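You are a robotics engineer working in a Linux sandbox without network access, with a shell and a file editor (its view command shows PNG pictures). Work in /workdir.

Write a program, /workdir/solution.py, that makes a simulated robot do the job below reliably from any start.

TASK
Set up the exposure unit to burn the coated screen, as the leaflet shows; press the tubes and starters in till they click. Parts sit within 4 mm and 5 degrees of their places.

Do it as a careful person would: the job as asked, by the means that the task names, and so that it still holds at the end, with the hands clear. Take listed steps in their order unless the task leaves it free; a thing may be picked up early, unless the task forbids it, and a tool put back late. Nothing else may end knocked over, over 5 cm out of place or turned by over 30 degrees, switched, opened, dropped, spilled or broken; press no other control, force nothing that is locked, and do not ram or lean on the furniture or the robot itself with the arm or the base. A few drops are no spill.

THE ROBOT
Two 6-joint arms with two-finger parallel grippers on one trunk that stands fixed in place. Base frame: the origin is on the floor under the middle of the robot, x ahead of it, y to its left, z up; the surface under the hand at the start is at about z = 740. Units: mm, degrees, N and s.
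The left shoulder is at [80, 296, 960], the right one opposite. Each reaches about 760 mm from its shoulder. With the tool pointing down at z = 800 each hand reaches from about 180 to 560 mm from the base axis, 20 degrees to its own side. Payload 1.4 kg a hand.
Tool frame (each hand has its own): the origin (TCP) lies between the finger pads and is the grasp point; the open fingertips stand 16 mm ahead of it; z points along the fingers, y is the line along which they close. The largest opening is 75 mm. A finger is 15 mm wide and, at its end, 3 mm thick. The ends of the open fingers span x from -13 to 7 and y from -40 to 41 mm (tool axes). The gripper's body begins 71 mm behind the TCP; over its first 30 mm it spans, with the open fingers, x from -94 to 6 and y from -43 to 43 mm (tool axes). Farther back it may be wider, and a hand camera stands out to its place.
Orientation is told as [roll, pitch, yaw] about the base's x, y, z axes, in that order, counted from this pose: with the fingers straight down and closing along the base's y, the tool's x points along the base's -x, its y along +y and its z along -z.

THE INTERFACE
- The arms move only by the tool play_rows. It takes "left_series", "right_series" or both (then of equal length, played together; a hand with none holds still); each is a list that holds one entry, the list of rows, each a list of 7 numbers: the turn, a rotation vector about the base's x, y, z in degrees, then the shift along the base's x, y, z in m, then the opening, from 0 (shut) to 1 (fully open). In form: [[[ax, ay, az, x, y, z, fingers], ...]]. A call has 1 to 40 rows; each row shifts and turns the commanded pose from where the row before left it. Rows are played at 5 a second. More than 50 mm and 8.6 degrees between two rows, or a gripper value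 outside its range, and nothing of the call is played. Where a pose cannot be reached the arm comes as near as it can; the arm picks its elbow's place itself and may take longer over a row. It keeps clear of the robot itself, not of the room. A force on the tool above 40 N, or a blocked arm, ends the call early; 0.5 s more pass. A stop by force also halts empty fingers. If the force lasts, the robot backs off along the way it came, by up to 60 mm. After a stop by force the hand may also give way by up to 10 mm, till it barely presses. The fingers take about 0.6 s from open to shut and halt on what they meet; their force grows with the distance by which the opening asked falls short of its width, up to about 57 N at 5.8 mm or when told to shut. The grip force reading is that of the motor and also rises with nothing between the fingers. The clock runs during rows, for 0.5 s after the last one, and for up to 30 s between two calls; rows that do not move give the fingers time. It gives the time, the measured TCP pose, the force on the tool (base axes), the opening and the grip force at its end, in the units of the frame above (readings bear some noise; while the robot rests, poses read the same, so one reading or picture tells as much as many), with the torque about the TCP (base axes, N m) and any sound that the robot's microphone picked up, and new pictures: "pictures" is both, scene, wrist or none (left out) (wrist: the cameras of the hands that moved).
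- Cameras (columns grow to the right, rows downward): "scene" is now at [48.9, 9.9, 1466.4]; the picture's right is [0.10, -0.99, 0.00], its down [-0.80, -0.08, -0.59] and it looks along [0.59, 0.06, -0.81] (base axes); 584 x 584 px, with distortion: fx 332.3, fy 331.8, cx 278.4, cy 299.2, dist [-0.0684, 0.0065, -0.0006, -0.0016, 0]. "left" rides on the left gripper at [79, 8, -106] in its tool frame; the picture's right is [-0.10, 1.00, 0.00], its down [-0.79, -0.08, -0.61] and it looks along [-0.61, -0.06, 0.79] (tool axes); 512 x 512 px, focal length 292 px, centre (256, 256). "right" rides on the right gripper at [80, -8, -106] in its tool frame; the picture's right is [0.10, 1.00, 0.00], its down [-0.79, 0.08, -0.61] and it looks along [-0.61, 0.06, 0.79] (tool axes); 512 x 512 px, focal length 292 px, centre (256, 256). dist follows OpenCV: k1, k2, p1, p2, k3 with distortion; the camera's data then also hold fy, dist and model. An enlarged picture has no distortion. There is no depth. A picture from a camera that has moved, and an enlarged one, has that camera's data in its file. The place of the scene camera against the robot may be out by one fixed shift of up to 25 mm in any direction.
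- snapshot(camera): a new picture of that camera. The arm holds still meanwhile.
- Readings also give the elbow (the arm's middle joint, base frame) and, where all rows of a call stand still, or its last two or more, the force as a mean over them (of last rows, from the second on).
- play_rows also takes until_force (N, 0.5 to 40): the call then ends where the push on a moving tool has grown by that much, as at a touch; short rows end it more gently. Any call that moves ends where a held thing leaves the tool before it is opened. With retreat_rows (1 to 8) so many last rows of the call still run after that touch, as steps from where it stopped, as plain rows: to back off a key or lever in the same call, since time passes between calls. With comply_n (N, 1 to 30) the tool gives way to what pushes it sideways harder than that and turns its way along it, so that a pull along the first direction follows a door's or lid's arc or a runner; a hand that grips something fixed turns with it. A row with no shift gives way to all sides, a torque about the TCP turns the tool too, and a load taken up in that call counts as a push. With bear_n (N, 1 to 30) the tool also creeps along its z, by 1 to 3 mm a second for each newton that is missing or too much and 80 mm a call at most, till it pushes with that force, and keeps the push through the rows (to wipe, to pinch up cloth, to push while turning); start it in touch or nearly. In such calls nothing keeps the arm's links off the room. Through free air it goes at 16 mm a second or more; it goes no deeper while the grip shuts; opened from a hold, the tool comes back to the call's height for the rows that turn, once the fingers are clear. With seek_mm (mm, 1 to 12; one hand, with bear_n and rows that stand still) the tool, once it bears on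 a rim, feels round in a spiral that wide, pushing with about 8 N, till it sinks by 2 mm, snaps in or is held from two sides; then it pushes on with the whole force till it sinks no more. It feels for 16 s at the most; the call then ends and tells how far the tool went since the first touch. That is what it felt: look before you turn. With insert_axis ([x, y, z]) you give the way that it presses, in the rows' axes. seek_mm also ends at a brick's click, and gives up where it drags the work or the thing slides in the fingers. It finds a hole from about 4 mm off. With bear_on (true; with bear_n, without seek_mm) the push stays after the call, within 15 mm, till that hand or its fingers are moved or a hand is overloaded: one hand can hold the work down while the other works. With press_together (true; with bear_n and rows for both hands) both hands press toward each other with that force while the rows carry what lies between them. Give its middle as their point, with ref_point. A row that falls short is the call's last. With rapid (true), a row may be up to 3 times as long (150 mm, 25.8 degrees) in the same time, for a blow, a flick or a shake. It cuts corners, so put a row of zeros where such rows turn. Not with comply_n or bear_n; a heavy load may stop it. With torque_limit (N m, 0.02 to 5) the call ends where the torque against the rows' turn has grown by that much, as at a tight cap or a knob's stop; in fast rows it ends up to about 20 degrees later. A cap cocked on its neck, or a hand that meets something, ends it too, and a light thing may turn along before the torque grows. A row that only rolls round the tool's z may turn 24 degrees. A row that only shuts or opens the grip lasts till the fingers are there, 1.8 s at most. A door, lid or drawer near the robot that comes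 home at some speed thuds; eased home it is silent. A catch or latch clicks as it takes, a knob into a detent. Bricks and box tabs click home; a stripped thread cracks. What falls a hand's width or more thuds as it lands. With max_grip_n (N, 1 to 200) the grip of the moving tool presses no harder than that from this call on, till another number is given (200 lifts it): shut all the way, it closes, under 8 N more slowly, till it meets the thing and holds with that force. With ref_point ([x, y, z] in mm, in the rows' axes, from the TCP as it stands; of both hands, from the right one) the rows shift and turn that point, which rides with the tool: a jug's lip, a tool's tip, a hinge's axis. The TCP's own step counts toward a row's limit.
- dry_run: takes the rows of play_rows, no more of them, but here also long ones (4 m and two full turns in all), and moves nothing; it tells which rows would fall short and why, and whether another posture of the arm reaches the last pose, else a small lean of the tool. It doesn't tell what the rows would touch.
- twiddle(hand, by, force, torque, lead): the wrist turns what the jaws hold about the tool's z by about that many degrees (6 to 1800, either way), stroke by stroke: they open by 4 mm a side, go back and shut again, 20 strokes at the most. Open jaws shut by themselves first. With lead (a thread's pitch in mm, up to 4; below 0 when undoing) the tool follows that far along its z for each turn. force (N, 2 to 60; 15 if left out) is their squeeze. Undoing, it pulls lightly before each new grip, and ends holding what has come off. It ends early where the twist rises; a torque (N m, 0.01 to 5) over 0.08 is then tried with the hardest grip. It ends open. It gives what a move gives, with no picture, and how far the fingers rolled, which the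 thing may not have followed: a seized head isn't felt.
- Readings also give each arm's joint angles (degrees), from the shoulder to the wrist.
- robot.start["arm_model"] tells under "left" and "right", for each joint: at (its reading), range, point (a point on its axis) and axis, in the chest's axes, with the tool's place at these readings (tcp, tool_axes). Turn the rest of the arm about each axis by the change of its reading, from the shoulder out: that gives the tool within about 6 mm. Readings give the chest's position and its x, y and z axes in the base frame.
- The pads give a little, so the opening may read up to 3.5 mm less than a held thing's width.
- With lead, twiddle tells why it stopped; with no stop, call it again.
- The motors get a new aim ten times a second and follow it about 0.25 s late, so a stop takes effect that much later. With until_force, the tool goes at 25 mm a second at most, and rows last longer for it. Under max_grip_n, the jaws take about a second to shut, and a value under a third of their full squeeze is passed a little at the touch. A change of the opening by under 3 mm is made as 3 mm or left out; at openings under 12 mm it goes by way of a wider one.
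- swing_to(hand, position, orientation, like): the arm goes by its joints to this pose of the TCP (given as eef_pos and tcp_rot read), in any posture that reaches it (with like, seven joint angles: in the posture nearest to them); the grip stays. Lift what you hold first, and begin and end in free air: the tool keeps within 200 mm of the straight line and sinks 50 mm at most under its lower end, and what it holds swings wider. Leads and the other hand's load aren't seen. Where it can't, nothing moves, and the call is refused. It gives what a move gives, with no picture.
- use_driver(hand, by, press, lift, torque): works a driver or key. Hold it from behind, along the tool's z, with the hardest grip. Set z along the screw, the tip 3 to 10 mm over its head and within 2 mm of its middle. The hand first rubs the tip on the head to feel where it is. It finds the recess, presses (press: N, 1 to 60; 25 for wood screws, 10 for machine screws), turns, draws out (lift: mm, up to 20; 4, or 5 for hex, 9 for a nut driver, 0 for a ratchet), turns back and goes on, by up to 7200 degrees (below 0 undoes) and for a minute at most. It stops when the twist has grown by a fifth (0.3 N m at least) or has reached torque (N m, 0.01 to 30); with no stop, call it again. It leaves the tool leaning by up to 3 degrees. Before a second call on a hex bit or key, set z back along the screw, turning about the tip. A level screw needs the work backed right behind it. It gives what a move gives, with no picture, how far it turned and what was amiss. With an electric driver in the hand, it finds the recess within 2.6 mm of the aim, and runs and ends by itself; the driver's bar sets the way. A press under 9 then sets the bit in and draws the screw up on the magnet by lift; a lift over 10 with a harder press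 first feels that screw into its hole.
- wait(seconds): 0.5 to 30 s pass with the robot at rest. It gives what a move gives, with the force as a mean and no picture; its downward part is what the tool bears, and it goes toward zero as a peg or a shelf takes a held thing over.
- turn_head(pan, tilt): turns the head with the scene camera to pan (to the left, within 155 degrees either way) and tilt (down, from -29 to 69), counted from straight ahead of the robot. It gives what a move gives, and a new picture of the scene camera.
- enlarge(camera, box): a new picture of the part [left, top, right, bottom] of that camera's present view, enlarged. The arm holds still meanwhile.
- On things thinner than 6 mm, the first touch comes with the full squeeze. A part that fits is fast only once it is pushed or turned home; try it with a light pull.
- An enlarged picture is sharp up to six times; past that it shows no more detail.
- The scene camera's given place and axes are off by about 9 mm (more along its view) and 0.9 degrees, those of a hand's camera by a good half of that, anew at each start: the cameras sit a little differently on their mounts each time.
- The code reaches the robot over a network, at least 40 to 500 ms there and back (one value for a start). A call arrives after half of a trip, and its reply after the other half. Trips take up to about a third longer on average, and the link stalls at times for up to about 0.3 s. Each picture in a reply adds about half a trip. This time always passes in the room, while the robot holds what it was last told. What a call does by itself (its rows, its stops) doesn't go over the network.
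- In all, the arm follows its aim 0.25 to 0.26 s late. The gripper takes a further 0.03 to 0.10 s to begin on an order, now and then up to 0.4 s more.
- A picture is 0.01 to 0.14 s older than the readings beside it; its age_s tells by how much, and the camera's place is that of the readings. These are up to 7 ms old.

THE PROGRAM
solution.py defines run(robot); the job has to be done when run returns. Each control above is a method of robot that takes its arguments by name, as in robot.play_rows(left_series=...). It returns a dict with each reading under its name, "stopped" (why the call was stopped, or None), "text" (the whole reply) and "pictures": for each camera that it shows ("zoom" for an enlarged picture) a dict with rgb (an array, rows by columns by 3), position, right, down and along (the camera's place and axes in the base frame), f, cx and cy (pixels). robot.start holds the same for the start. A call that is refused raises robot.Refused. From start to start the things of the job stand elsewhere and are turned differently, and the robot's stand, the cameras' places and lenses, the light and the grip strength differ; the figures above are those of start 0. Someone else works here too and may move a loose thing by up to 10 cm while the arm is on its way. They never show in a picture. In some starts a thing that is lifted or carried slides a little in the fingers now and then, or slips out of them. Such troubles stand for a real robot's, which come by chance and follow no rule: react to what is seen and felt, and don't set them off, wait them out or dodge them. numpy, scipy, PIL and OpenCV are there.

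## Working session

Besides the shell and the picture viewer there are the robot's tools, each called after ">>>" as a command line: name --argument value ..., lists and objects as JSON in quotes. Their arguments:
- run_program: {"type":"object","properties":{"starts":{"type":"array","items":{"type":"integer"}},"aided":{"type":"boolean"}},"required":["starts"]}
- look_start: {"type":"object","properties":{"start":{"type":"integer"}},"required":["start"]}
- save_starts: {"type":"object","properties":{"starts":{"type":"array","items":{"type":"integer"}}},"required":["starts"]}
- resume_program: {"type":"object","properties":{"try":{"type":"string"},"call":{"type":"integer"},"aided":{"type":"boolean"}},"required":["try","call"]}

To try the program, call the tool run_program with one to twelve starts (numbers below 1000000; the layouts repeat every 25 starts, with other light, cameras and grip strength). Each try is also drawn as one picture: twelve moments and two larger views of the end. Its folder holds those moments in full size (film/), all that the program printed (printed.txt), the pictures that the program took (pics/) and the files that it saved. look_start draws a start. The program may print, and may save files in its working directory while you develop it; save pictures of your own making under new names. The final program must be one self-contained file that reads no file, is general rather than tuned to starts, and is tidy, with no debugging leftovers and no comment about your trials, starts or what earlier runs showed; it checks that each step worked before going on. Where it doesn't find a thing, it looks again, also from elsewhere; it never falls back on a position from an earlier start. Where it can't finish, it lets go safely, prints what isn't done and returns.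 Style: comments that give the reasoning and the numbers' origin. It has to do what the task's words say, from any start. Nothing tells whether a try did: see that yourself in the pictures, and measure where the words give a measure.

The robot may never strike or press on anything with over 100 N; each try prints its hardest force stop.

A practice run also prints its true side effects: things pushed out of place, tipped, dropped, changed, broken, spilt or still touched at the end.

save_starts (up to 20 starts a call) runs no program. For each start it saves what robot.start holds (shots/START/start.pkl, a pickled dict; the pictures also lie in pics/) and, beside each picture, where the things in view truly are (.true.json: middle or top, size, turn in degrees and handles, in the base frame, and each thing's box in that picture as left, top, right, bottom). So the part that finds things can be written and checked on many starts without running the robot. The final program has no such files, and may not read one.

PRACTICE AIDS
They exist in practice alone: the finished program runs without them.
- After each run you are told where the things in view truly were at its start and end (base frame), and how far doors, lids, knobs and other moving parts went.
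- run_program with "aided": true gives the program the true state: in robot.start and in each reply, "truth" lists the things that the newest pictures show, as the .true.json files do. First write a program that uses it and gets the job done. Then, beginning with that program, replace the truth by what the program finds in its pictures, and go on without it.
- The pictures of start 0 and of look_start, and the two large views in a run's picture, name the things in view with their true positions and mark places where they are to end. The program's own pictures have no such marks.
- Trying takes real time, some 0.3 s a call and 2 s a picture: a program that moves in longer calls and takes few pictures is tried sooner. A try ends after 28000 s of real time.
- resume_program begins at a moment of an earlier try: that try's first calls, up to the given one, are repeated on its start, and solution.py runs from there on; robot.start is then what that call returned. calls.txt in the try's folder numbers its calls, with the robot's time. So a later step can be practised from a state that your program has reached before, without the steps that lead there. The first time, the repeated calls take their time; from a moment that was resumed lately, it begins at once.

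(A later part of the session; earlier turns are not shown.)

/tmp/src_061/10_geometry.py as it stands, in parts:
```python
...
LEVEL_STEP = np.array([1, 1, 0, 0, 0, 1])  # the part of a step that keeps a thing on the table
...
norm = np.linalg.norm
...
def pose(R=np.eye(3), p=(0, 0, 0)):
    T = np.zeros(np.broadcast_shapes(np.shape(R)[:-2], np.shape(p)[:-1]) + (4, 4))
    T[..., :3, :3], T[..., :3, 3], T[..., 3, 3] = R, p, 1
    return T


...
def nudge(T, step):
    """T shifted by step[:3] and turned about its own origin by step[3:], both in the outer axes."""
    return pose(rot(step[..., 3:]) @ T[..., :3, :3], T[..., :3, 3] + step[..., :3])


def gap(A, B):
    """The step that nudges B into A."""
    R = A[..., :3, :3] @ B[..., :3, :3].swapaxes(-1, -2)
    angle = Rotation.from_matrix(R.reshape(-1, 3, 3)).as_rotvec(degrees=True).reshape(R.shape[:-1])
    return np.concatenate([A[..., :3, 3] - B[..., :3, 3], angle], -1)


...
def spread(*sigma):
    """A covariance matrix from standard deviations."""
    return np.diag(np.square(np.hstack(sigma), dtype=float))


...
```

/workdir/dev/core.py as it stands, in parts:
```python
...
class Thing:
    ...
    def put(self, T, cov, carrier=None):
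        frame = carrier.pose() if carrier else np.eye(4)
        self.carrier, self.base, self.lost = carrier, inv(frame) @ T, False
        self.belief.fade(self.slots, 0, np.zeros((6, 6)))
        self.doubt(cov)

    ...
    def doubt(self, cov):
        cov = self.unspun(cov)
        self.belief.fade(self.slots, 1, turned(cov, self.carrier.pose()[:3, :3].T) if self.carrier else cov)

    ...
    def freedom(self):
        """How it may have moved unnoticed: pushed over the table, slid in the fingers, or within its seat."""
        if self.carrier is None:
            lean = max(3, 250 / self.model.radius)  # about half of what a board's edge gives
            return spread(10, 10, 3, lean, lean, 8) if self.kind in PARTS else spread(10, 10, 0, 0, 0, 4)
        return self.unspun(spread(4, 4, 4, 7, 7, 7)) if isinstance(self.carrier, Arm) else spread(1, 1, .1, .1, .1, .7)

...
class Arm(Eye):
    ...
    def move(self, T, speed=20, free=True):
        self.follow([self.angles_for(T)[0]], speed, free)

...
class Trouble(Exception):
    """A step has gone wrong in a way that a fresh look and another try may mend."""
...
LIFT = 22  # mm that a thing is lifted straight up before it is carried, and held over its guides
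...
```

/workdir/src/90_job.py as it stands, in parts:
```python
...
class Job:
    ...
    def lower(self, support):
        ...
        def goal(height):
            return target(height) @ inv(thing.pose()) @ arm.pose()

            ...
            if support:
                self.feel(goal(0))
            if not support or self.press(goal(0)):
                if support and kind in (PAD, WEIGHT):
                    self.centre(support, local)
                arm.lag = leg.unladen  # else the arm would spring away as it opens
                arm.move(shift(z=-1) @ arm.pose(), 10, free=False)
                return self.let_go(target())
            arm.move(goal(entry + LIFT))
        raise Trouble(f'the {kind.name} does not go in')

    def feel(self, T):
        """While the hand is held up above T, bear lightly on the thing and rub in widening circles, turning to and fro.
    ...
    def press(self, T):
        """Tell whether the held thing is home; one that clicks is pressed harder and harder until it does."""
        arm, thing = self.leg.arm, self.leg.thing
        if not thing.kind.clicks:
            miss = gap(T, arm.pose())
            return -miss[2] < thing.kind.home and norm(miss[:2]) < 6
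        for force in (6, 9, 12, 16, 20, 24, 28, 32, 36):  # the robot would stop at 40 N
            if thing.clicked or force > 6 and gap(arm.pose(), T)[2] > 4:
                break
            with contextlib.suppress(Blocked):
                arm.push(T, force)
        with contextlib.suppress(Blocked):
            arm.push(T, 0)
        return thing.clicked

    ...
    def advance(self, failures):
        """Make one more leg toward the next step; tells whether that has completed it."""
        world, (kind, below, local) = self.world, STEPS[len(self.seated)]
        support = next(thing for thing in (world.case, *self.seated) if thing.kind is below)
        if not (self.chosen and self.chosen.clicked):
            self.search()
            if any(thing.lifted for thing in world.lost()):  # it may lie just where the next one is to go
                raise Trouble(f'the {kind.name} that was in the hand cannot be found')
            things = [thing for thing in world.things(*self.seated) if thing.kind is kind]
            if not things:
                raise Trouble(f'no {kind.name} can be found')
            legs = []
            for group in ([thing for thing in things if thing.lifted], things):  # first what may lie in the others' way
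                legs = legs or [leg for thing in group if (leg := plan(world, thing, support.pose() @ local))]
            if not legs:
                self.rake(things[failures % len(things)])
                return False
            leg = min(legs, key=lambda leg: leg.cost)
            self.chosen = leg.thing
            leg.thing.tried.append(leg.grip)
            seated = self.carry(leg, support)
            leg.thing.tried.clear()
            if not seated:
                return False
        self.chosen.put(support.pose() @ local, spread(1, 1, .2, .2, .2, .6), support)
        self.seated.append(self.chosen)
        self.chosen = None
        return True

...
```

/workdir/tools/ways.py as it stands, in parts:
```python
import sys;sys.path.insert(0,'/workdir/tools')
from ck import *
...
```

View /workdir/v/a.png

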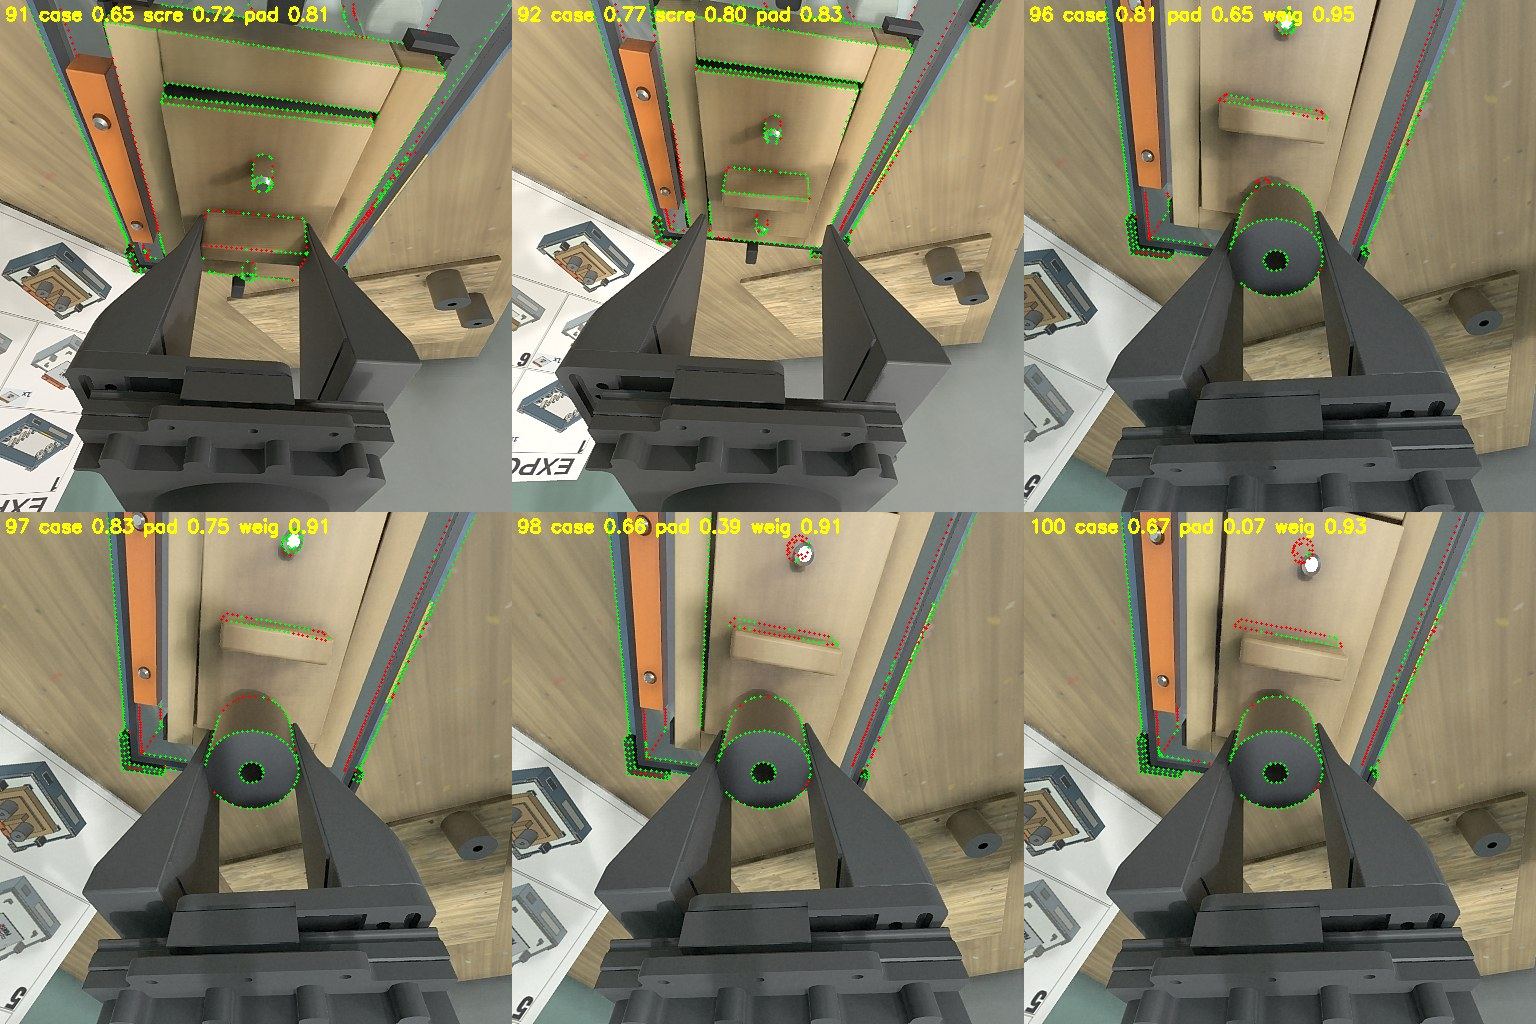

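```bash
cd /workdir && cat src/70_world.py; sed -n 1,85p src/35_kinds.py
```

```text
# ------------------------------------------------------------------------------------------------
# The world as the robot knows it, and the looks that keep it up to date.
# ------------------------------------------------------------------------------------------------

REGION = (200, 900, -720, 720)  # x and y of the table, as far as the arms reach and a little more
MAYBE = .4  # the least score of a fit in the very place where a thing is expected


def sure(model):
    """The score that chance does not reach. True fits get 0.6 to 0.95, but 0.5 for the case under its glass."""
    return .45 if model.radius > 120 else .55


def near_box(points, reach, low, high):
    """Which of the points (3, n) are within their reach of a box."""
    i = np.flatnonzero(points[2] - reach < high[2])
    for k in range(3):
        i = i[np.abs(points[k, i] - (low[k] + high[k]) / 2) < reach[i] + (high[k] - low[k]) / 2]
    return i


def clearance(points, room, bodies, limit=20):
    """The least distance, up to the limit, from each set of points (..., k, 3) to the table and the bodies."""
    flat, room = np.ascontiguousarray(points.reshape(-1, 3).T), np.broadcast_to(room, points.shape[:-1]).ravel()
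    free = np.minimum(flat[2] - TABLE, room + limit)
    low, high = flat.min(1, initial=1e4) - 70, flat.max(1, initial=-1e4) + 70
    for model, T in bodies:
        corners = apply(T, model.corners)
        if (corners.max(0) > low).all() and (corners.min(0) < high).all():
            near = near_box(flat, free.clip(0), corners.min(0), corners.max(0))
            local, nearest = T[:3, :3].T @ (flat[:, near] - T[:3, 3:]), free[near]
            for (planes, _, _), box in zip(model.solids if len(near) else (), model.boxes):
                i = near_box(local, nearest.clip(0), *box)
                nearest[i] = np.minimum(nearest[i], (planes[:, :3] @ local[:, i] + planes[:, 3:]).max(0))
            free[near] = nearest
    return (free - room).reshape(points.shape[:-1]).min(-1)


class World:
    def __init__(self, robot):
        self.belief = Belief()
        self.head = Head(robot, self.belief)
        self.arms = [Arm(robot, self.belief, name) for name in ('left', 'right')]
        self.case, self.leaflet = Thing(self.belief, CASE), Thing(self.belief, LEAFLET)
        self.boards = [Thing(self.belief, BOARD), Thing(self.belief, LAMP_BOARD)]
        self.parts = [Thing(self.belief, kind) for kind, count in PARTS.items() for _ in range(count)]
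        self.edge, self.random = REGION[0], np.random.default_rng(0)

    def things(self, *without):
        """All that has been found and not been lost since."""
        return [thing for thing in (self.case, self.leaflet, *self.boards, *self.parts) if thing.known() and thing not in without]

    def lost(self):
        return [thing for thing in (self.case, *self.parts) if thing.lost]

    def bodies(self, *without):
        """Models and poses of all that the hands must keep clear of.

        That includes what is too far out to be looked at: a wall may stand from 300 mm beyond the
        middle of the left board, and laundry lies beyond the right one and the parts around it.
        """
        bodies = [(thing.model, thing.pose()) for thing in self.things(*without)] + [(DECK, LEVEL)]
        if not self.boards[0].lost:
            left, right = (board.pose()[1, 3] for board in self.boards)
            right = min([right - 270] + [thing.pose()[1, 3] - 55 for thing in self.things() if not thing.carrier])
            bodies += [(WALL, shift(y=left + 300)), (LAUNDRY, shift(y=right))]
        return bodies

    def around(self, eye, view, thing):
        """What may hide the thing or lie behind it, in the camera's frame. Boards are wood like the table."""
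        to_camera = inv(eye.camera(view))
        bodies = [(other.model, other.pose()) for other in self.things(thing, *self.boards)]
        bodies += [(hand_model(round(arm.width)), arm.pose()) for arm in self.arms]
        return [(model, to_camera @ T) for model, T in bodies]

    def expect(self, eye, view, thing):
        return self.belief.expect(lambda x: inv(eye.correction(x) @ view.given) @ thing.pose(x))

    def learn(self, eye, view, thing, fit):
        """The filter trusts a fit only as far as the model is true (0.15 mm) and edges are sharp (half a pixel)."""
        M, slopes = self.expect(eye, view, thing)
        distance = norm(M[:3, 3])
        error = np.hypot(.15, .5 * distance / view.f)
        noise = spread([error] * 3, [np.degrees(1.5 * error / thing.model.radius)] * 3)
        noise[:3, :3] += np.outer(M[:3, 3], M[:3, 3]) * (error / thing.model.radius) ** 2
        measured = slopes, noise, fit.info, fit.pull + fit.info @ gap(fit.M, M)
        if self.belief.surprise(*measured) > 20:  # more than the robot's errors explain, so the thing has moved
            if fit.score < sure(thing.model):
                return False
            thing.doubt(thing.freedom())
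        self.belief.learn(*measured)
        return True

    def look(self, eye, *things):
        """Measure things in one picture, and tell for each whether it was seen.

        Only the last one may have moved. The others are what it goes into, and it often hides them
        so far that a wide search would slide them along the one edge that is left.
        """
        view = eye.picture(np.vstack([apply(thing.pose(), thing.model.corners) for thing in things]), 15)
        return [self.measure(eye, view, thing, thing is things[-1]) for thing in things]

    def measure(self, eye, view, thing, wide):
        """Fit a thing where it should be and, unless that is plainly right, where it may have got to."""
        M, slopes = self.expect(eye, view, thing)
        cov = 2 * slopes @ self.belief.P @ slopes.T + spread([.7] * 6)
        others = self.around(eye, view, thing)
        fit = locate(view, thing.model, M, cov, others)
        if wide and fit.score < .8:
            starts = [M]
            if thing.model.radius < 50 and not thing.carrier:  # seen end on, it fits fairly well whichever way it leans
                starts += [nudge(M, np.r_[0, 0, 0, 30 * axis]) for axis in (X, -X, Y, -Y)]
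            freedom = turned(thing.freedom(), eye.camera()[:3, :3].T)
            wider = max((locate(view, thing.model, start, cov + freedom, others) for start in starts), key=lambda fit: fit.score)
            if wider.score > max(fit.score + .03, sure(thing.model)):
                fit = wider
        if fit.score < (sure(thing.model) if np.trace(cov[:2, :2]) > 50 else MAYBE) or fit.count < 25:  # chance needs room
            return False
        return self.learn(eye, view, thing, fit)

    def calibrate_camera(self, arm):
        """Find where the hand's camera sits on the tool, from the fingertips in its picture."""
        view = arm.picture(apply(arm.pose(), block(-25, 7, -45, 45, -28, TIP)), 10)
        M, slopes = self.belief.expect(lambda x: inv(arm.correction(x) @ view.given) @ arm.pose(x))
        model = fingertips(round(arm.width, 1))
        fit = locate(view, model, M, 2 * slopes @ self.belief.P @ slopes.T)
        if fit.score > sure(model):
            self.belief.learn(slopes, spread(.3, .3, .5, .3, .3, .3), fit.info, fit.pull + fit.info @ gap(fit.M, M))

    def overview(self, pan, tilt):
        """An overhead view of the table, from the scene camera's picture and eight enlargements."""
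        views = [self.head.face(pan, tilt)]
        xs, ys = np.linspace(*REGION[:2], 3), np.linspace(*REGION[2:], 5)
        for x, y in itertools.product(range(2), range(4)):
            views.append(self.head.picture(block(*xs[x:x + 2], *ys[y:y + 2], TABLE, TABLE + 1), 15))
        return overhead(views, self.head.camera(), REGION)

    def survey(self, eye, top):
        """Search an overhead view for all that is not yet found or has been lost."""
        for effort in (1, 2):
            self.find(eye, top, CASE, effort)
        if self.case.lost:
            return
        if self.leaflet.lost and eye is self.head:
            M = white_leaflet(top, self.uncovered(eye, top), inv(eye.camera(top)) @ self.case.pose())
            if M is not None:
                self.pin(eye, top, self.leaflet, M)
        for kind in PARTS:
            if kind is TUBE and self.boards[0].lost:
                self.find_boards(eye, top)
            for effort in (1, 2, 3):
                self.find(eye, top, kind, effort)

    def laden_case(self):
        """The model of the case together with all that has been put in."""
        things = [self.case] + [part for part in self.parts if isinstance(part.carrier, Thing)]
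        return Model([solid for thing in things for solid in placed(thing.model.source, inv(self.case.pose()) @ thing.pose())])

    def find(self, eye, top, kind, effort):
        """Search for the lost things of one kind; those not found stay lost.

        Effort 1 is for things that lie level, on the table or 9 mm higher on a board; 2 for those that
        lean across a board's edge, small ones by 25 degrees; 3 for what has fallen into or on the case.
        """
        fixed, fallen = kind is CASE, effort == 3
        lost = [thing for thing in self.lost() if thing.kind is kind and (thing.lifted or not fallen)]
        if not lost:
            return
        model = self.laden_case() if fixed and self.case.base is not None else kind.model
        height, depth, lean = ((0, .1, .05) if fixed else (25 if kind.clicks else 70, 20, 20) if fallen
                               else (7, 5, 550 / model.radius))
        tilts = np.r_[[LEVEL], turn(Y, (-lean, lean)), turn(X, (-lean, lean))][:(1, 5 - 2 * kind.round, 5)[effort - 1]]
        rests = shift(z=TABLE + height) @ yawed(kind.rests, np.clip(1100 / model.radius, 4, 20), tilts)
        camera, possible = eye.camera(top), self.on_case if fallen else self.on_table
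        candidates = (M for M in scan(top, camera, model, rests, [(BACKDROP, LEVEL)] * fallen) if possible(kind, camera, M))
        candidates = list(itertools.islice(candidates, 3 + 2 * len(lost) + 7 * fallen))
        if kind in (CASE, GLASS):  # little tells their backs from their fronts
            candidates += [M @ HALF_TURN[1] for M in candidates[:2]]
        cov = effort * spread(5, 5, 10, lean / 3 + 1, lean / 3 + 1, 5)

        def fit_in(view, M):
            fit = locate(view, model, inv(view.given) @ top.given @ M, turned(cov, eye.camera(view)[:3, :3].T),
                         self.around(eye, view, None), 2 if effort == 1 else 8)
            whole = len(view.samples(model, fit.M, (), 5)[0]) + 1
            fit.score *= min(1, 2 * fit.count / whole)  # what is mostly hidden fits too easily
            return fit

        for fit, rest in sorted(((fit_in(top, M), camera @ M) for M in candidates), key=lambda entry: -entry[0].score):
            if not lost or fit.score < MAYBE or not possible(kind, eye.camera(top), fit.M):
                continue
            view = eye.picture(apply(eye.camera(top) @ fit.M, model.corners), 12)
            fit = fit_in(view, fit.M)
            if fit.score > (.72 if effort == 1 else sure(model)):  # a poorer fit may be that of a thing that leans
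                thing = lost.pop()
                thing.put(nudge(rest, gap(eye.camera(view) @ fit.M, rest) * LEVEL_STEP),
                          spread(100, 100, depth, lean / 2, lean / 2, 20))
                self.learn(eye, view, thing, fit)
                if not fixed:  # from afar, a small flaw of the model looks like a large change of distance
                    thing.doubt(spread(3, 3, 5, 2, 2, 1) * (1 + 3 * fallen))

    def on_table(self, kind, camera, M):
        """Whether a thing seen at M would be on the table, not in another's place and not on the leaflet."""
        T = camera @ M
        for other in self.things(self.leaflet, *self.boards):
            local = apply(inv(other.pose()) @ T, kind.core)
            if ((local > other.model.corners.min(0) - 10 * Z) & (local < other.model.corners.max(0))).all(1).any():
                return False
        rays = unit(apply(inv(camera), T[:3, 3] + block(-20, 20, -20, 20, 0, 0)))  # even its rim passes for a tube
        paper = [] if self.leaflet.lost else [(self.leaflet.model, inv(camera) @ self.leaflet.pose())]
        return T[0, 3] > self.edge - 10 and np.isinf(cast(paper, rays)[0]).all()

    def on_case(self, kind, camera, M):
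        """Whether a thing seen at M would be at the case, and is not one of its kind that is known to be there."""
        rays = unit(apply(M, kind.core))
        for other in self.things():
            if other.kind is kind and np.isfinite(cast([(kind.model, inv(camera) @ other.pose())], rays)[0]).mean() > .5:
                return False
        return (np.abs((inv(self.case.pose()) @ camera @ M)[:2, 3]) < np.add((114, 90), kind.model.radius)).all()

    def uncovered(self, eye, top):
        """A map of an overhead view: 0 where known things are, and 1 elsewhere."""
        free = np.ones(top.rgb.shape[:2], np.uint8)
        for thing in self.things():
            pixels = top.pixel(apply(inv(eye.camera(top)) @ thing.pose(), thing.model.corners))
            cv2.fillConvexPoly(free, cv2.convexHull(np.int32(pixels)), 0)
        return free

    def find_boards(self, eye, top):
        """Find the boards, and from them the table's edge, which is 215 mm before their middles."""
        for board, M in zip(self.boards, grained_boards(top, self.uncovered(eye, top))):
            fit = locate(top, board.model, M, spread(6, 6, 3, .3, .3, 1.5), self.around(eye, top, board), 6)
            self.pin(eye, top, board, fit.M)
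        self.edge = np.mean([board.pose()[0, 3] for board in self.boards]) - 215

    def pin(self, eye, top, thing, M):
        """Put a roughly modelled thing on the table by its direction and yaw alone.

        That tells nothing about the camera, but lets the thing move along when the camera is corrected.
        """
        T, ray = eye.camera(top) @ M, unit(M[:3, 3])
        thing.put(shift(*T[:2, 3], TABLE) @ turn(Z, heading(T[:3, 0])), spread(300, 300, .1, .05, .05, 30))
        info = block_diag(np.eye(3) - np.outer(ray, ray), spread(0, 0, 1))
        expected, slopes = self.expect(eye, top, thing)
        self.belief.learn(slopes, spread(3, 3, 3, 1, 1, 1), info, info @ gap(M, expected))
# ------------------------------------------------------------------------------------------------
# Kinds of things: how each may lie, which turns leave it as it was, and how it can be gripped.
# ------------------------------------------------------------------------------------------------

def grips(points, up, closing, width, depths, leans=range(-70, 71, 10), cost=0.):
    """Grips as (pose of the tool on the thing, width, cost).

    The fingers close along `closing`, either way round, and may lean about that line, for there
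    their pads stay flat on the thing. The tips pass a point by one of the depths; the first point
    and the first depth are the best.
    """
    found = []
    for (i, point), (j, depth), lean, y in itertools.product(enumerate(points), enumerate(depths), leans,
                                                             (closing, -closing)):
        z = rot(y * lean) @ -up
        found.append((pose(np.c_[np.cross(y, z), y, z], point + z * (depth - TIP)), width, cost + .5 * (i > 0) + .5 * j))
    return found


class Kind:
    """rests are (pose on level ground at the origin, the range of yaws that look different)."""

    def __init__(self, name, solids, rests, alike=(np.eye(4),), ways=(), entry=0., squeeze=57, clicks=False):
        self.name, self.model, self.rests, self.alike = name, Model(solids), rests, np.array(alike)
        self.entry = entry  # how far above its seat it first meets what guides it in
        self.home = 3 if clicks else max(3, entry / 4)  # how far above its seat it may seem to be when it is in
        self.squeeze, self.clicks, self.round = squeeze, clicks, len(alike) > 2
        self.grips, self.widths, self.costs = (np.array([way[k] for way in ways]) for k in range(3))
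        low, high = self.model.corners.min(0), self.model.corners.max(0)
        axes = [np.linspace(a, b, int((b - a) / 22) + 2) for a, b in zip(low, high)]
        self.filling = np.stack(np.meshgrid(*axes), -1).reshape(-1, 3)  # points all through its box
        self.core = (low + high) / 2 + np.r_[[(0, 0, 0)], .6 * (self.model.corners - (low + high) / 2)]  # and well inside it


def yawed(rests, step, tilts=(np.eye(4),)):
    """The rests, tilted in these ways and turned in steps of about so many degrees."""
    return np.concatenate([turn(Z, np.linspace(0, span, int(np.ceil(span / step)) or 1, endpoint=False))
                           @ tilt @ rest for rest, span in rests for tilt in tilts])


LEVEL, LYING, FLIPPED = np.eye(4), turn(Y, 90), turn(Y, 180)
HALF_TURN, SPINS = turn(Z, [0, 180]), turn(Z, np.arange(0, 360, 15))
AROUND = range(-130, 131, 5)  # leans from the axis of a round thing, from over its top to beyond its side

CASE = Kind('case', case_solids(), [(LEVEL, 360)],
            ways=[way for wall, across in ((108, X), (-108, X), (84, Y), (-84, Y))
                  for way in grips([wall * across + 46 * Z], Z, across, 12, (10,))])
DECK = Model([(block(-200, 170, -470, 470, 600, 900), 'clear')]  # the robot's own stand, with the room that it keeps
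             + mirrored([(lathe([(80, 900), (80, 1100)], 60, 300), 'clear')], Y))
WALL, LAUNDRY = (Model([(block(0, 1000, 0, y, TABLE, TABLE + z), 'clear')]) for y, z in ((300, 800), (-300, 65)))
LEAFLET = Kind('leaflet', leaflet_solids(), [])
BOARD, LAMP_BOARD = Kind('board', board_solids(), []), Kind('lamp board', lamp_board_solids(), [])
TUBE = Kind('tube', tube_solids(), [(shift(z=8) @ LYING, 180)], np.r_[SPINS, SPINS @ FLIPPED],
            grips([(0, 0, 0), (0, 0, -25), (0, 0, 25)], X, Y, 16, (5.5, 3.5))[::2], entry=17.3, squeeze=30, clicks=True)
STARTER = Kind('starter', starter_solids(), [(shift(z=18), 0), (shift(z=10.5) @ LYING, 360), (shift(z=18) @ FLIPPED, 0)],
               SPINS, grips([(0, 0, 8), (0, 0, 2)], Z, Y, 21, (8, 5), AROUND)[::2]
               + grips([(0, 0, 0)], X, Z, 36, (5,), (0,), cost=2), entry=9, squeeze=40, clicks=True)
GLASS = Kind('glass', glass_solids(), [(LEVEL, 360)], entry=9,
             ways=[way for x in (-93.7, 93.7) for way in grips([(x, 0, 19)], Z, X, 21.5, (12, 9))
                   + grips([(x, 0, 19)], Z, Y, 9.6, (12, 9), cost=1)])
FILM = Kind('film', film_solids(), [(LEVEL, 360)], entry=16, squeeze=25,
            ways=grips([(x, 56, 7) for x in (0, -20, 20, -40, 40)], Z, Y, 14, (4, 1, -2)))
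SCREEN = Kind('screen', screen_solids(), [(LEVEL, 180)], HALF_TURN, entry=10,
              ways=grips([(0, 47, 12), (-20, 47, 12), (20, 47, 12)], Z, Y, 16, (7, 4))
              + grips([(67, 0, 12), (67, -18, 12), (67, 18, 12)], Z, X, 16, (7, 4), cost=.5))
PAD = Kind('pad', pad_solids(), [(LEVEL, 180)], HALF_TURN, entry=18.4,
           ways=grips([(0, y, 37) for y in (0, -15, 15)], Z, X, 12, (9, 6))
           + grips([(0, 0, 37)], Z, Y, 50, (9, 6), cost=.5)
           + [way for closing in rot(np.outer(range(0, 180, 30), Z)) @ X
              for way in grips([(37, 0, 34)], Z, closing, 8, (6,), cost=4)])
WEIGHT = Kind('weight', weight_solids(), [(shift(z=18), 0), (shift(z=18) @ LYING, 180)], np.r_[SPINS, SPINS @ FLIPPED],
              grips([(0, 0, 3)], Z, Y, 36, (13, 9), range(-90, 91, 5))[::2], entry=14.2)
PARTS = {GLASS: 1, FILM: 1, SCREEN: 1, PAD: 1, TUBE: 3, STARTER: 3, WEIGHT: 2}  # large ones first

# The leaflet's steps: what goes in, on what, and where on that.
STEPS = ([(TUBE, CASE, shift(TUBE_X, y, 28) @ LYING) for y in ROWS]
         + [(STARTER, CASE, shift(SOCKET_X, y, 30)) for y in ROWS]
         + [(GLASS, CASE, shift(z=56)), (FILM, GLASS, shift(0, 12, 4)), (SCREEN, GLASS, shift(0, -2, 4.6)),
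            (PAD, SCREEN, shift(z=1.6))] + [(WEIGHT, PAD, shift(x, 0, 42.8)) for x in (-37, 37)])


def displacement(kind, A, B, axes=(1, 1, 1)):
    """How far, along these axes, the corners of a thing at A are from where they would be at B."""
    corners = kind.model.corners * (Z if kind.round else 1)  # of a round thing, only the axis
    return norm((apply(A @ kind.alike, corners) - apply(B, corners)) * axes, axis=-1).max(1).min()
```

```bash
cd /workdir && cat src/60_robot.py
```

```text
# ------------------------------------------------------------------------------------------------
# The robot. Its readings and its cameras' places are off by millimetres and degrees, so one Kalman
# filter holds these errors together with the poses of all things, and every picture corrects both.
# ------------------------------------------------------------------------------------------------

class Belief:
    def __init__(self):
        self.x, self.P = np.zeros(0), np.zeros((0, 0))

    def add(self, cov):
        """New unknowns; gives their slots in the state."""
        self.x, self.P = np.r_[self.x, np.zeros(len(cov))], block_diag(self.P, cov)
        return np.arange(len(self.x) - len(cov), len(self.x))

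    def fade(self, slots, keep, cov):
        """Keep that share of some unknowns and add fresh doubt to them."""
        self.x[slots] *= keep
        self.P[slots] *= keep
        self.P[:, slots] *= keep
        self.P[np.ix_(slots, slots)] += cov

    def expect(self, measure):
        """The pose that measure(state) should have, and its slopes along all unknowns."""
        poses = measure(self.x + .01 * np.eye(len(self.x) + 1, len(self.x), -1))
        return poses[0], gap(poses[1:], poses[0]).T / .01

    def surprise(self, slopes, noise, info, pull):
        """The square of how many standard deviations a measured pose would move what is expected."""
        cov = slopes @ self.P @ slopes.T + noise
        weights = np.linalg.solve(np.eye(6) + info @ cov, pull)
        return weights @ cov @ weights

    def learn(self, slopes, noise, info, pull):
        """Take in a measured pose that comes as normal equations, which may be singular."""
        gain = self.P @ slopes.T @ inv(np.eye(6) + info @ (slopes @ self.P @ slopes.T + noise))
        self.x = self.x + gain @ pull
        self.P = self.P - gain @ info @ slopes @ self.P
        self.P = (self.P + self.P.T) / 2


class Thing:
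    """Something that lies on the table, or rides on a carrier: an arm or another thing."""

    def __init__(self, belief, kind):
        self.belief, self.kind, self.model, self.slots = belief, kind, kind.model, belief.add(np.eye(6))
        self.carrier, self.base, self.lost, self.lifted, self.clicked = None, None, True, False, False
        self.tried = []  # the grips that have been tried since a move of it last went well

    def put(self, T, cov, carrier=None):
        frame = carrier.pose() if carrier else np.eye(4)
        self.carrier, self.base, self.lost = carrier, inv(frame) @ T, False
        self.belief.fade(self.slots, 0, np.zeros((6, 6)))
        self.doubt(cov)

    def known(self):
        return not self.lost and (not isinstance(self.carrier, Thing) or self.carrier.known())

    def imagined(self, T):
        """A stand-in that lies at T, for planning ahead."""
        twin = copy.copy(self)
        twin.carrier, twin.base = None, nudge(T, -self.belief.x[self.slots])
        return twin

    def doubt(self, cov):
        cov = self.unspun(cov)
        self.belief.fade(self.slots, 1, turned(cov, self.carrier.pose()[:3, :3].T) if self.carrier else cov)

    def unspun(self, cov):
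        """A covariance without the spin of a round thing, which no picture can tell."""
        axis = self.pose()[:3, 2] * self.kind.round
        keep = block_diag(np.eye(3), np.eye(3) - np.outer(axis, axis))
        return keep @ cov @ keep

    def freedom(self):
        """How it may have moved unnoticed: pushed over the table, slid in the fingers, or within its seat."""
        if self.carrier is None:
            lean = max(3, 250 / self.model.radius)  # about half of what a board's edge gives
            return spread(10, 10, 3, lean, lean, 8) if self.kind in PARTS else spread(10, 10, 0, 0, 0, 4)
        return self.unspun(spread(4, 4, 4, 7, 7, 7)) if isinstance(self.carrier, Arm) else spread(1, 1, .1, .1, .1, .7)

    def pose(self, x=None):
        x = self.belief.x if x is None else x
        local = nudge(self.base, x[..., self.slots])
        return self.carrier.pose(x) @ local if self.carrier else local


class Eye:
    """A camera. correction(state) carries its given pose into its true one."""

    def __init__(self, robot, belief, name):
        self.robot, self.belief, self.name = robot, belief, name
        self.lens = robot.start['pictures'][name]

    def camera(self, view=None):
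        """Its true pose, or that of a view made of what it sees now."""
        return self.correction(self.belief.x) @ (view or self).given

    def picture(self, points, margin=0.):
        """A view that is enlarged, up to four times, on the points and so many mm around them."""
        lens, size = self.lens, len(self.lens['rgb'])
        seen = apply(inv(self.camera()), points)
        depth = np.maximum(seen[:, 2:], 30)
        flat = np.clip(seen[:, :2] / depth, -1.2, 1.2)
        k1, k2 = lens.get('dist', (0, 0))[:2]
        squared = (flat ** 2).sum(1, keepdims=True)
        pixels = (lens['cx'], lens['cy']) + lens['f'] * flat * (1 + k1 * squared + k2 * squared ** 2)
        low, high = (pixels - margin * lens['f'] / depth).min(0), (pixels + margin * lens['f'] / depth).max(0)
        low, high = np.clip([low, high], 0, size)
        least = max(size / 8, 56 * lens['f'] / depth.mean())  # no pixel finer than the models are true, 0.2 mm
        half = min(max((high - low).max() / 2, least), size / 2)
        if half > .45 * size:
            return View(self.robot.snapshot(camera=self.name)['pictures'][self.name])
        middle = np.clip((low + high) / 2, half, size - half)
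        box = np.r_[middle - half, middle + half].tolist()
        return View(self.robot.enlarge(camera=self.name, box=box)['pictures']['zoom'])


class Head(Eye):
    def __init__(self, robot, belief):
        super().__init__(robot, belief, 'scene')
        self.given = View(self.lens).given
        self.offset = belief.add(spread(12, 12, 12))  # the one fixed shift of up to 25 mm
        self.mount = belief.add(spread(5, 5, 8, .6, .6, .6))

    def correction(self, x):
        mount = nudge(np.eye(4), x[..., self.mount])
        return pose(p=x[..., self.offset]) @ self.given @ mount @ inv(self.given)

    def face(self, pan, tilt):
        view = View(self.robot.turn_head(pan=float(pan), tilt=float(tilt))['pictures']['scene'])
        self.given = view.given
        return view


class Arm(Eye):
    """An arm with its gripper and camera. It is told true poses, and works out what to command.

    The readings are off mainly by a fixed angle in each joint, the most in the wrist, in such a
    way that the TCP is about right in the middle of the arm's own half of the table. What that
    leaves unexplained is the play: about 1 mm and 0.3 degrees that change as the arm moves on.
    """
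    PLAY = spread(1.2, 1.2, 1.2, .35, .35, .35)
    STIFFNESS = np.array([80, 80, 80, 10, 10, 10])  # N m per radian: force readings over the joints' lag

    def __init__(self, robot, belief, name):
        super().__init__(robot, belief, name)
        self.side = 1 if name == 'left' else -1
        self.middle = inverse(self.side, shift(420, 250 * self.side, 800) @ DOWN)[0]
        self.parked = np.array([20. * self.side, -15, -20, -10, 0, 0])  # out of the scene camera's view and the other's way
        self.zeros = belief.add(spread(1, 1, 1.3, 2.7, 1.7, 2.4))
        self.offset = belief.add(spread(4, 4, 4))
        self.mount = belief.add(spread(3.5, 3.5, 5, .35, .35, .35))
        self.play = belief.add(self.PLAY)
        self.reading = self.command = self.read(robot.start)
        self.seat = inv(self.reading) @ View(self.lens).given  # of the camera on the tool
        self.lag = np.zeros(6)  # of the joints behind their command, in free air
        self.halts = np.inf  # how many in free air have shown where the command is, since the robot last changed it
        self.opening, self.held = 75., None
        self.note(robot.start)

    def read(self, reply):
        R = Rotation.from_euler('xyz', reply[self.name + '_tcp_rot'], degrees=True).as_matrix()
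        return pose(R @ DOWN[:3, :3], reply[self.name + '_eef_pos'])

    def note(self, reply):
        """Take over the readings of a reply; the play is new after some 150 mm or 40 degrees."""
        before, self.reading = self.reading, self.read(reply)
        step = gap(self.reading, before)
        keep = np.exp(-(1 + norm(step[:3])) / 150 - norm(step[3:]) / 40)
        self.belief.fade(self.play, keep, (1 - keep ** 2) * self.PLAY)
        self.angles, self.given = inverse(self.side, self.reading)[0], self.reading @ self.seat
        self.astray = np.abs(np.multiply(reply[self.name + '_joint angles'][:2], (-self.side, 1)) - self.angles[:2]).max() > 5
        self.width, self.force = reply[self.name + '_width'], np.array(reply[self.name + '_force'])
        if self.held and self.held.kind.clicks and 'snap' in reply['text'].partition('heard:')[2]:
            self.held.clicked = True

    def drift(self, x):
        """The shift that goes with the joints' errors."""
        erring = forward(self.side, self.middle + x[..., self.zeros])
        return x[..., self.offset] + x[..., self.play[:3]] + forward(self.side, self.middle)[:3, 3] - erring[..., :3, 3]

    def pose(self, x=None, angles=None):
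        """The tool's true pose, now or at other readings of the joints."""
        x = self.belief.x if x is None else x
        T = forward(self.side, (self.angles if angles is None else angles) + x[..., self.zeros])
        return nudge(T, np.concatenate([self.drift(x), x[..., self.play[3:]]], -1))

    def angles_for(self, T):
        """What the joints read when the tool truly is at T, and the reach to spare there."""
        x = self.belief.x
        angles, spare = inverse(self.side, nudge(T, -np.r_[self.drift(x), x[self.play[3:]]]))
        return angles - x[self.zeros], spare

    def correction(self, x):
        return self.pose(x) @ self.seat @ nudge(np.eye(4), x[..., self.mount]) @ inv(self.given)

    def send(self, commands, speed=45, rest=0, **options):
        """Move the command through these poses, so many mm a row, and stay for some rows."""
        rows = []
        for command in commands:
            step, self.command = gap(command, self.command), command
            count = int(stride(step) / speed) + 1
            rows += [np.r_[step[3:] / count, step[:3] / count / 1000, self.opening / 75].tolist()] * count
        rows += [[0.] * 6 + [self.opening / 75]] * rest
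        for i in range(0, len(rows), 40):
            reply = self.robot.play_rows(**{self.name + '_series': [rows[i:i + 40]]}, **options)
            self.note(reply)
            short = commands and 'out of reach' in reply['text']
            if reply['stopped'] or short:  # a stop sets the command to what is read just then, which a load shifts by 20 mm
                self.command, self.halts = self.reading, 0
            if self.held and self.width < 3:
                self.held.lost, self.held = True, None
                raise Trouble(f'something has slipped out of the {self.name} hand')
            if reply['stopped'] or short:
                raise Blocked(f'the {self.name} arm ' + ('was stopped' if reply['stopped'] else 'fell short'))

    def unwind(self):
        """Park by the joints. No rows lead back from a posture that is astray: elbow down, or reaching backward."""
        T = forward(self.side, self.parked)
        angles = Rotation.from_matrix(T[:3, :3] @ DOWN[:3, :3]).as_euler('xyz', degrees=True)
        self.note(self.robot.swing_to(hand=self.name, position=T[:3, 3].tolist(), orientation=angles.tolist(),
                                      like=[-20, -15, 0, 70, 80, 90, 0]))
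        self.command, self.lag, self.halts = T, np.zeros(6), 1

    def aim(self, angles):
        """The command for these readings of the joints; it leads by what they lagged before.

        Where the elbow has to stay more bent, upper arm and wrist each make up for half of that.
        """
        angles = angles + self.lag
        angles = angles + np.maximum(LOWEST[2] + 1 - angles[..., 2:3], 0) * (0, -.5, 1, -.5, 0, 0)
        return forward(self.side, np.clip(angles, LOWEST + 1, HIGHEST - 1))

    def levers(self, angles, point=(0, 0, 0)):
        """How a point on the tool shifts with each joint, in m per radian."""
        places = apply(forward(self.side, angles + .01 * np.eye(7, 6, -1)), [point])[:, 0]
        return (places[1:] - places[0]) / np.radians(10)

    def follow(self, angles, speed=45, free=True):
        """Go through these readings of the joints. Where that ends in free air, the lag is measured anew."""
        self.send(list(self.aim(angles)), speed)
        if not free:
            return
        if np.abs(self.levers(self.angles) @ self.force).max() > 7:  # friction and the heaviest part read as 4.5 N m
            raise Blocked(f'the {self.name} arm is held up')
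        if not self.halts:
            self.send([], rest=1)
            self.command, self.lag, self.halts = self.reading, np.zeros(6), 1
            self.send([self.aim(angles[-1])], speed)
        if not self.held:  # on average, the empty arm comes to rest right at its command
            self.halts += 1
            self.command = nudge(self.command, gap(self.reading, self.command) / self.halts)
        self.lag = inverse(self.side, self.command)[0] - self.angles

    def move(self, T, speed=20, free=True):
        self.follow([self.angles_for(T)[0]], speed, free)

    def bearing(self, T, force, point=(0, 0, 0)):
        """The command to bear straight down at T: each soft joint is to go on by the angle that gives its torque."""
        angles = self.angles_for(T)[0]
        return self.aim(angles - np.degrees(self.levers(angles, point)[:, 2] * force / self.STIFFNESS))

    def push(self, T, force):
        """Bear down at T, in single rapid rows; this may end as Blocked.

        The command leads by 4 to 10 mm for each newton. The robot takes three rows without headway,
        or a lead of 120 mm, for a blocked arm; it then eases off, but has pressed for half a second.
        """
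        lead = stride(gap(self.bearing(T, 20), self.bearing(T, 0))) / 20
        if force * lead < 105:
            return self.send([self.bearing(T, force)], 149, rapid=True)
        for part in (105 / lead, min(force, 245 / lead)):
            self.send([self.bearing(T, part)], 149, rapid=True)
        pressed = self.force[2]
        self.send([], rest=1)
        if self.force[2] < pressed / 2:  # it may also give up a long lead between two calls, without a word
            self.command, self.halts = self.reading, 0

    def open(self, width):
        """The fingers need 0.6 s for their whole way and may start 0.5 s late."""
        if abs(min(width, 75) - self.opening) >= 3:
            self.opening = float(min(width, 75))
            self.send([], rest=3)

    def shut(self, squeeze):
        self.opening = 0.
        self.send([], rest=6, max_grip_n=squeeze)


class Trouble(Exception):
    """A step has gone wrong in a way that a fresh look and another try may mend."""


class Blocked(Trouble):
    """An arm has met something that does not give way."""
```

```bash
cd /workdir && cat > /tmp/e.py <<'EOF'
import sys;sys.path.insert(0,"/workdir/tools");from ed import *
f='src/90_job.py'
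sub(f,"""            arm.move(goal(entry + LIFT))
        raise Trouble(f'the {kind.name} does not go in')""","""            arm.move(goal(entry + LIFT))
            if support.carrier:  # the rubbing may have shifted it in its own seat
                support.doubt(support.freedom())
        raise Trouble(f'the {kind.name} does not go in')""")
sub(f,"return -miss[2] < thing.kind.home and norm(miss[:2]) < 6","return -miss[2] < thing.kind.home and norm(miss[:2]) < 8")
sub(f,"""        self.chosen.put(support.pose() @ local, spread(1, 1, .2, .2, .2, .6), support)
""","""        seat = support.pose() @ local
        play = min(gap(self.chosen.pose() @ kind.alike, seat), key=norm) * LEVEL_STEP * (not kind.round)
        self.chosen.put(nudge(seat, play), spread(1, 1, .2, .2, .2, .6), support)
""")
EOF
python /tmp/e.py; grep -n "LEVEL_STEP =" src/*.py; grep -n "def gap" -A8 src/10_geometry.py; grep -n "def nudge" -A6 src/10_geometry.py; cat tools/build.py
```

```text
src/10_geometry.py:18:LEVEL_STEP = np.array([1, 1, 0, 0, 0, 1])  # the part of a step that keeps a thing on the table
56:def gap(A, B):
57-    """The step that nudges B into A."""
58-    R = A[..., :3, :3] @ B[..., :3, :3].swapaxes(-1, -2)
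59-    angle = Rotation.from_matrix(R.reshape(-1, 3, 3)).as_rotvec(degrees=True).reshape(R.shape[:-1])
60-    return np.concatenate([A[..., :3, 3] - B[..., :3, 3], angle], -1)
61-
62-
63-def stride(step):
64-    """The length of a step as the robot limits its rows, to which 8.6 degrees are as much as 50 mm."""
51:def nudge(T, step):
52-    """T shifted by step[:3] and turned about its own origin by step[3:], both in the outer axes."""
53-    return pose(rot(step[..., 3:]) @ T[..., :3, :3], T[..., :3, 3] + step[..., :3])
54-
55-
56-def gap(A, B):
57-    """The step that nudges B into A."""
import glob,sys
src='\n\n'.join(open(f).read().rstrip('\n')+'\n' for f in sorted(glob.glob('/workdir/src/*.py'))).replace('"""\n\n\nimport','"""\nimport')
open('/workdir/dev/core.py','w').write(src)
if 'final' in sys.argv: open('/workdir/solution.py','w').write(src)
print(len(src.splitlines()),'lines')
```

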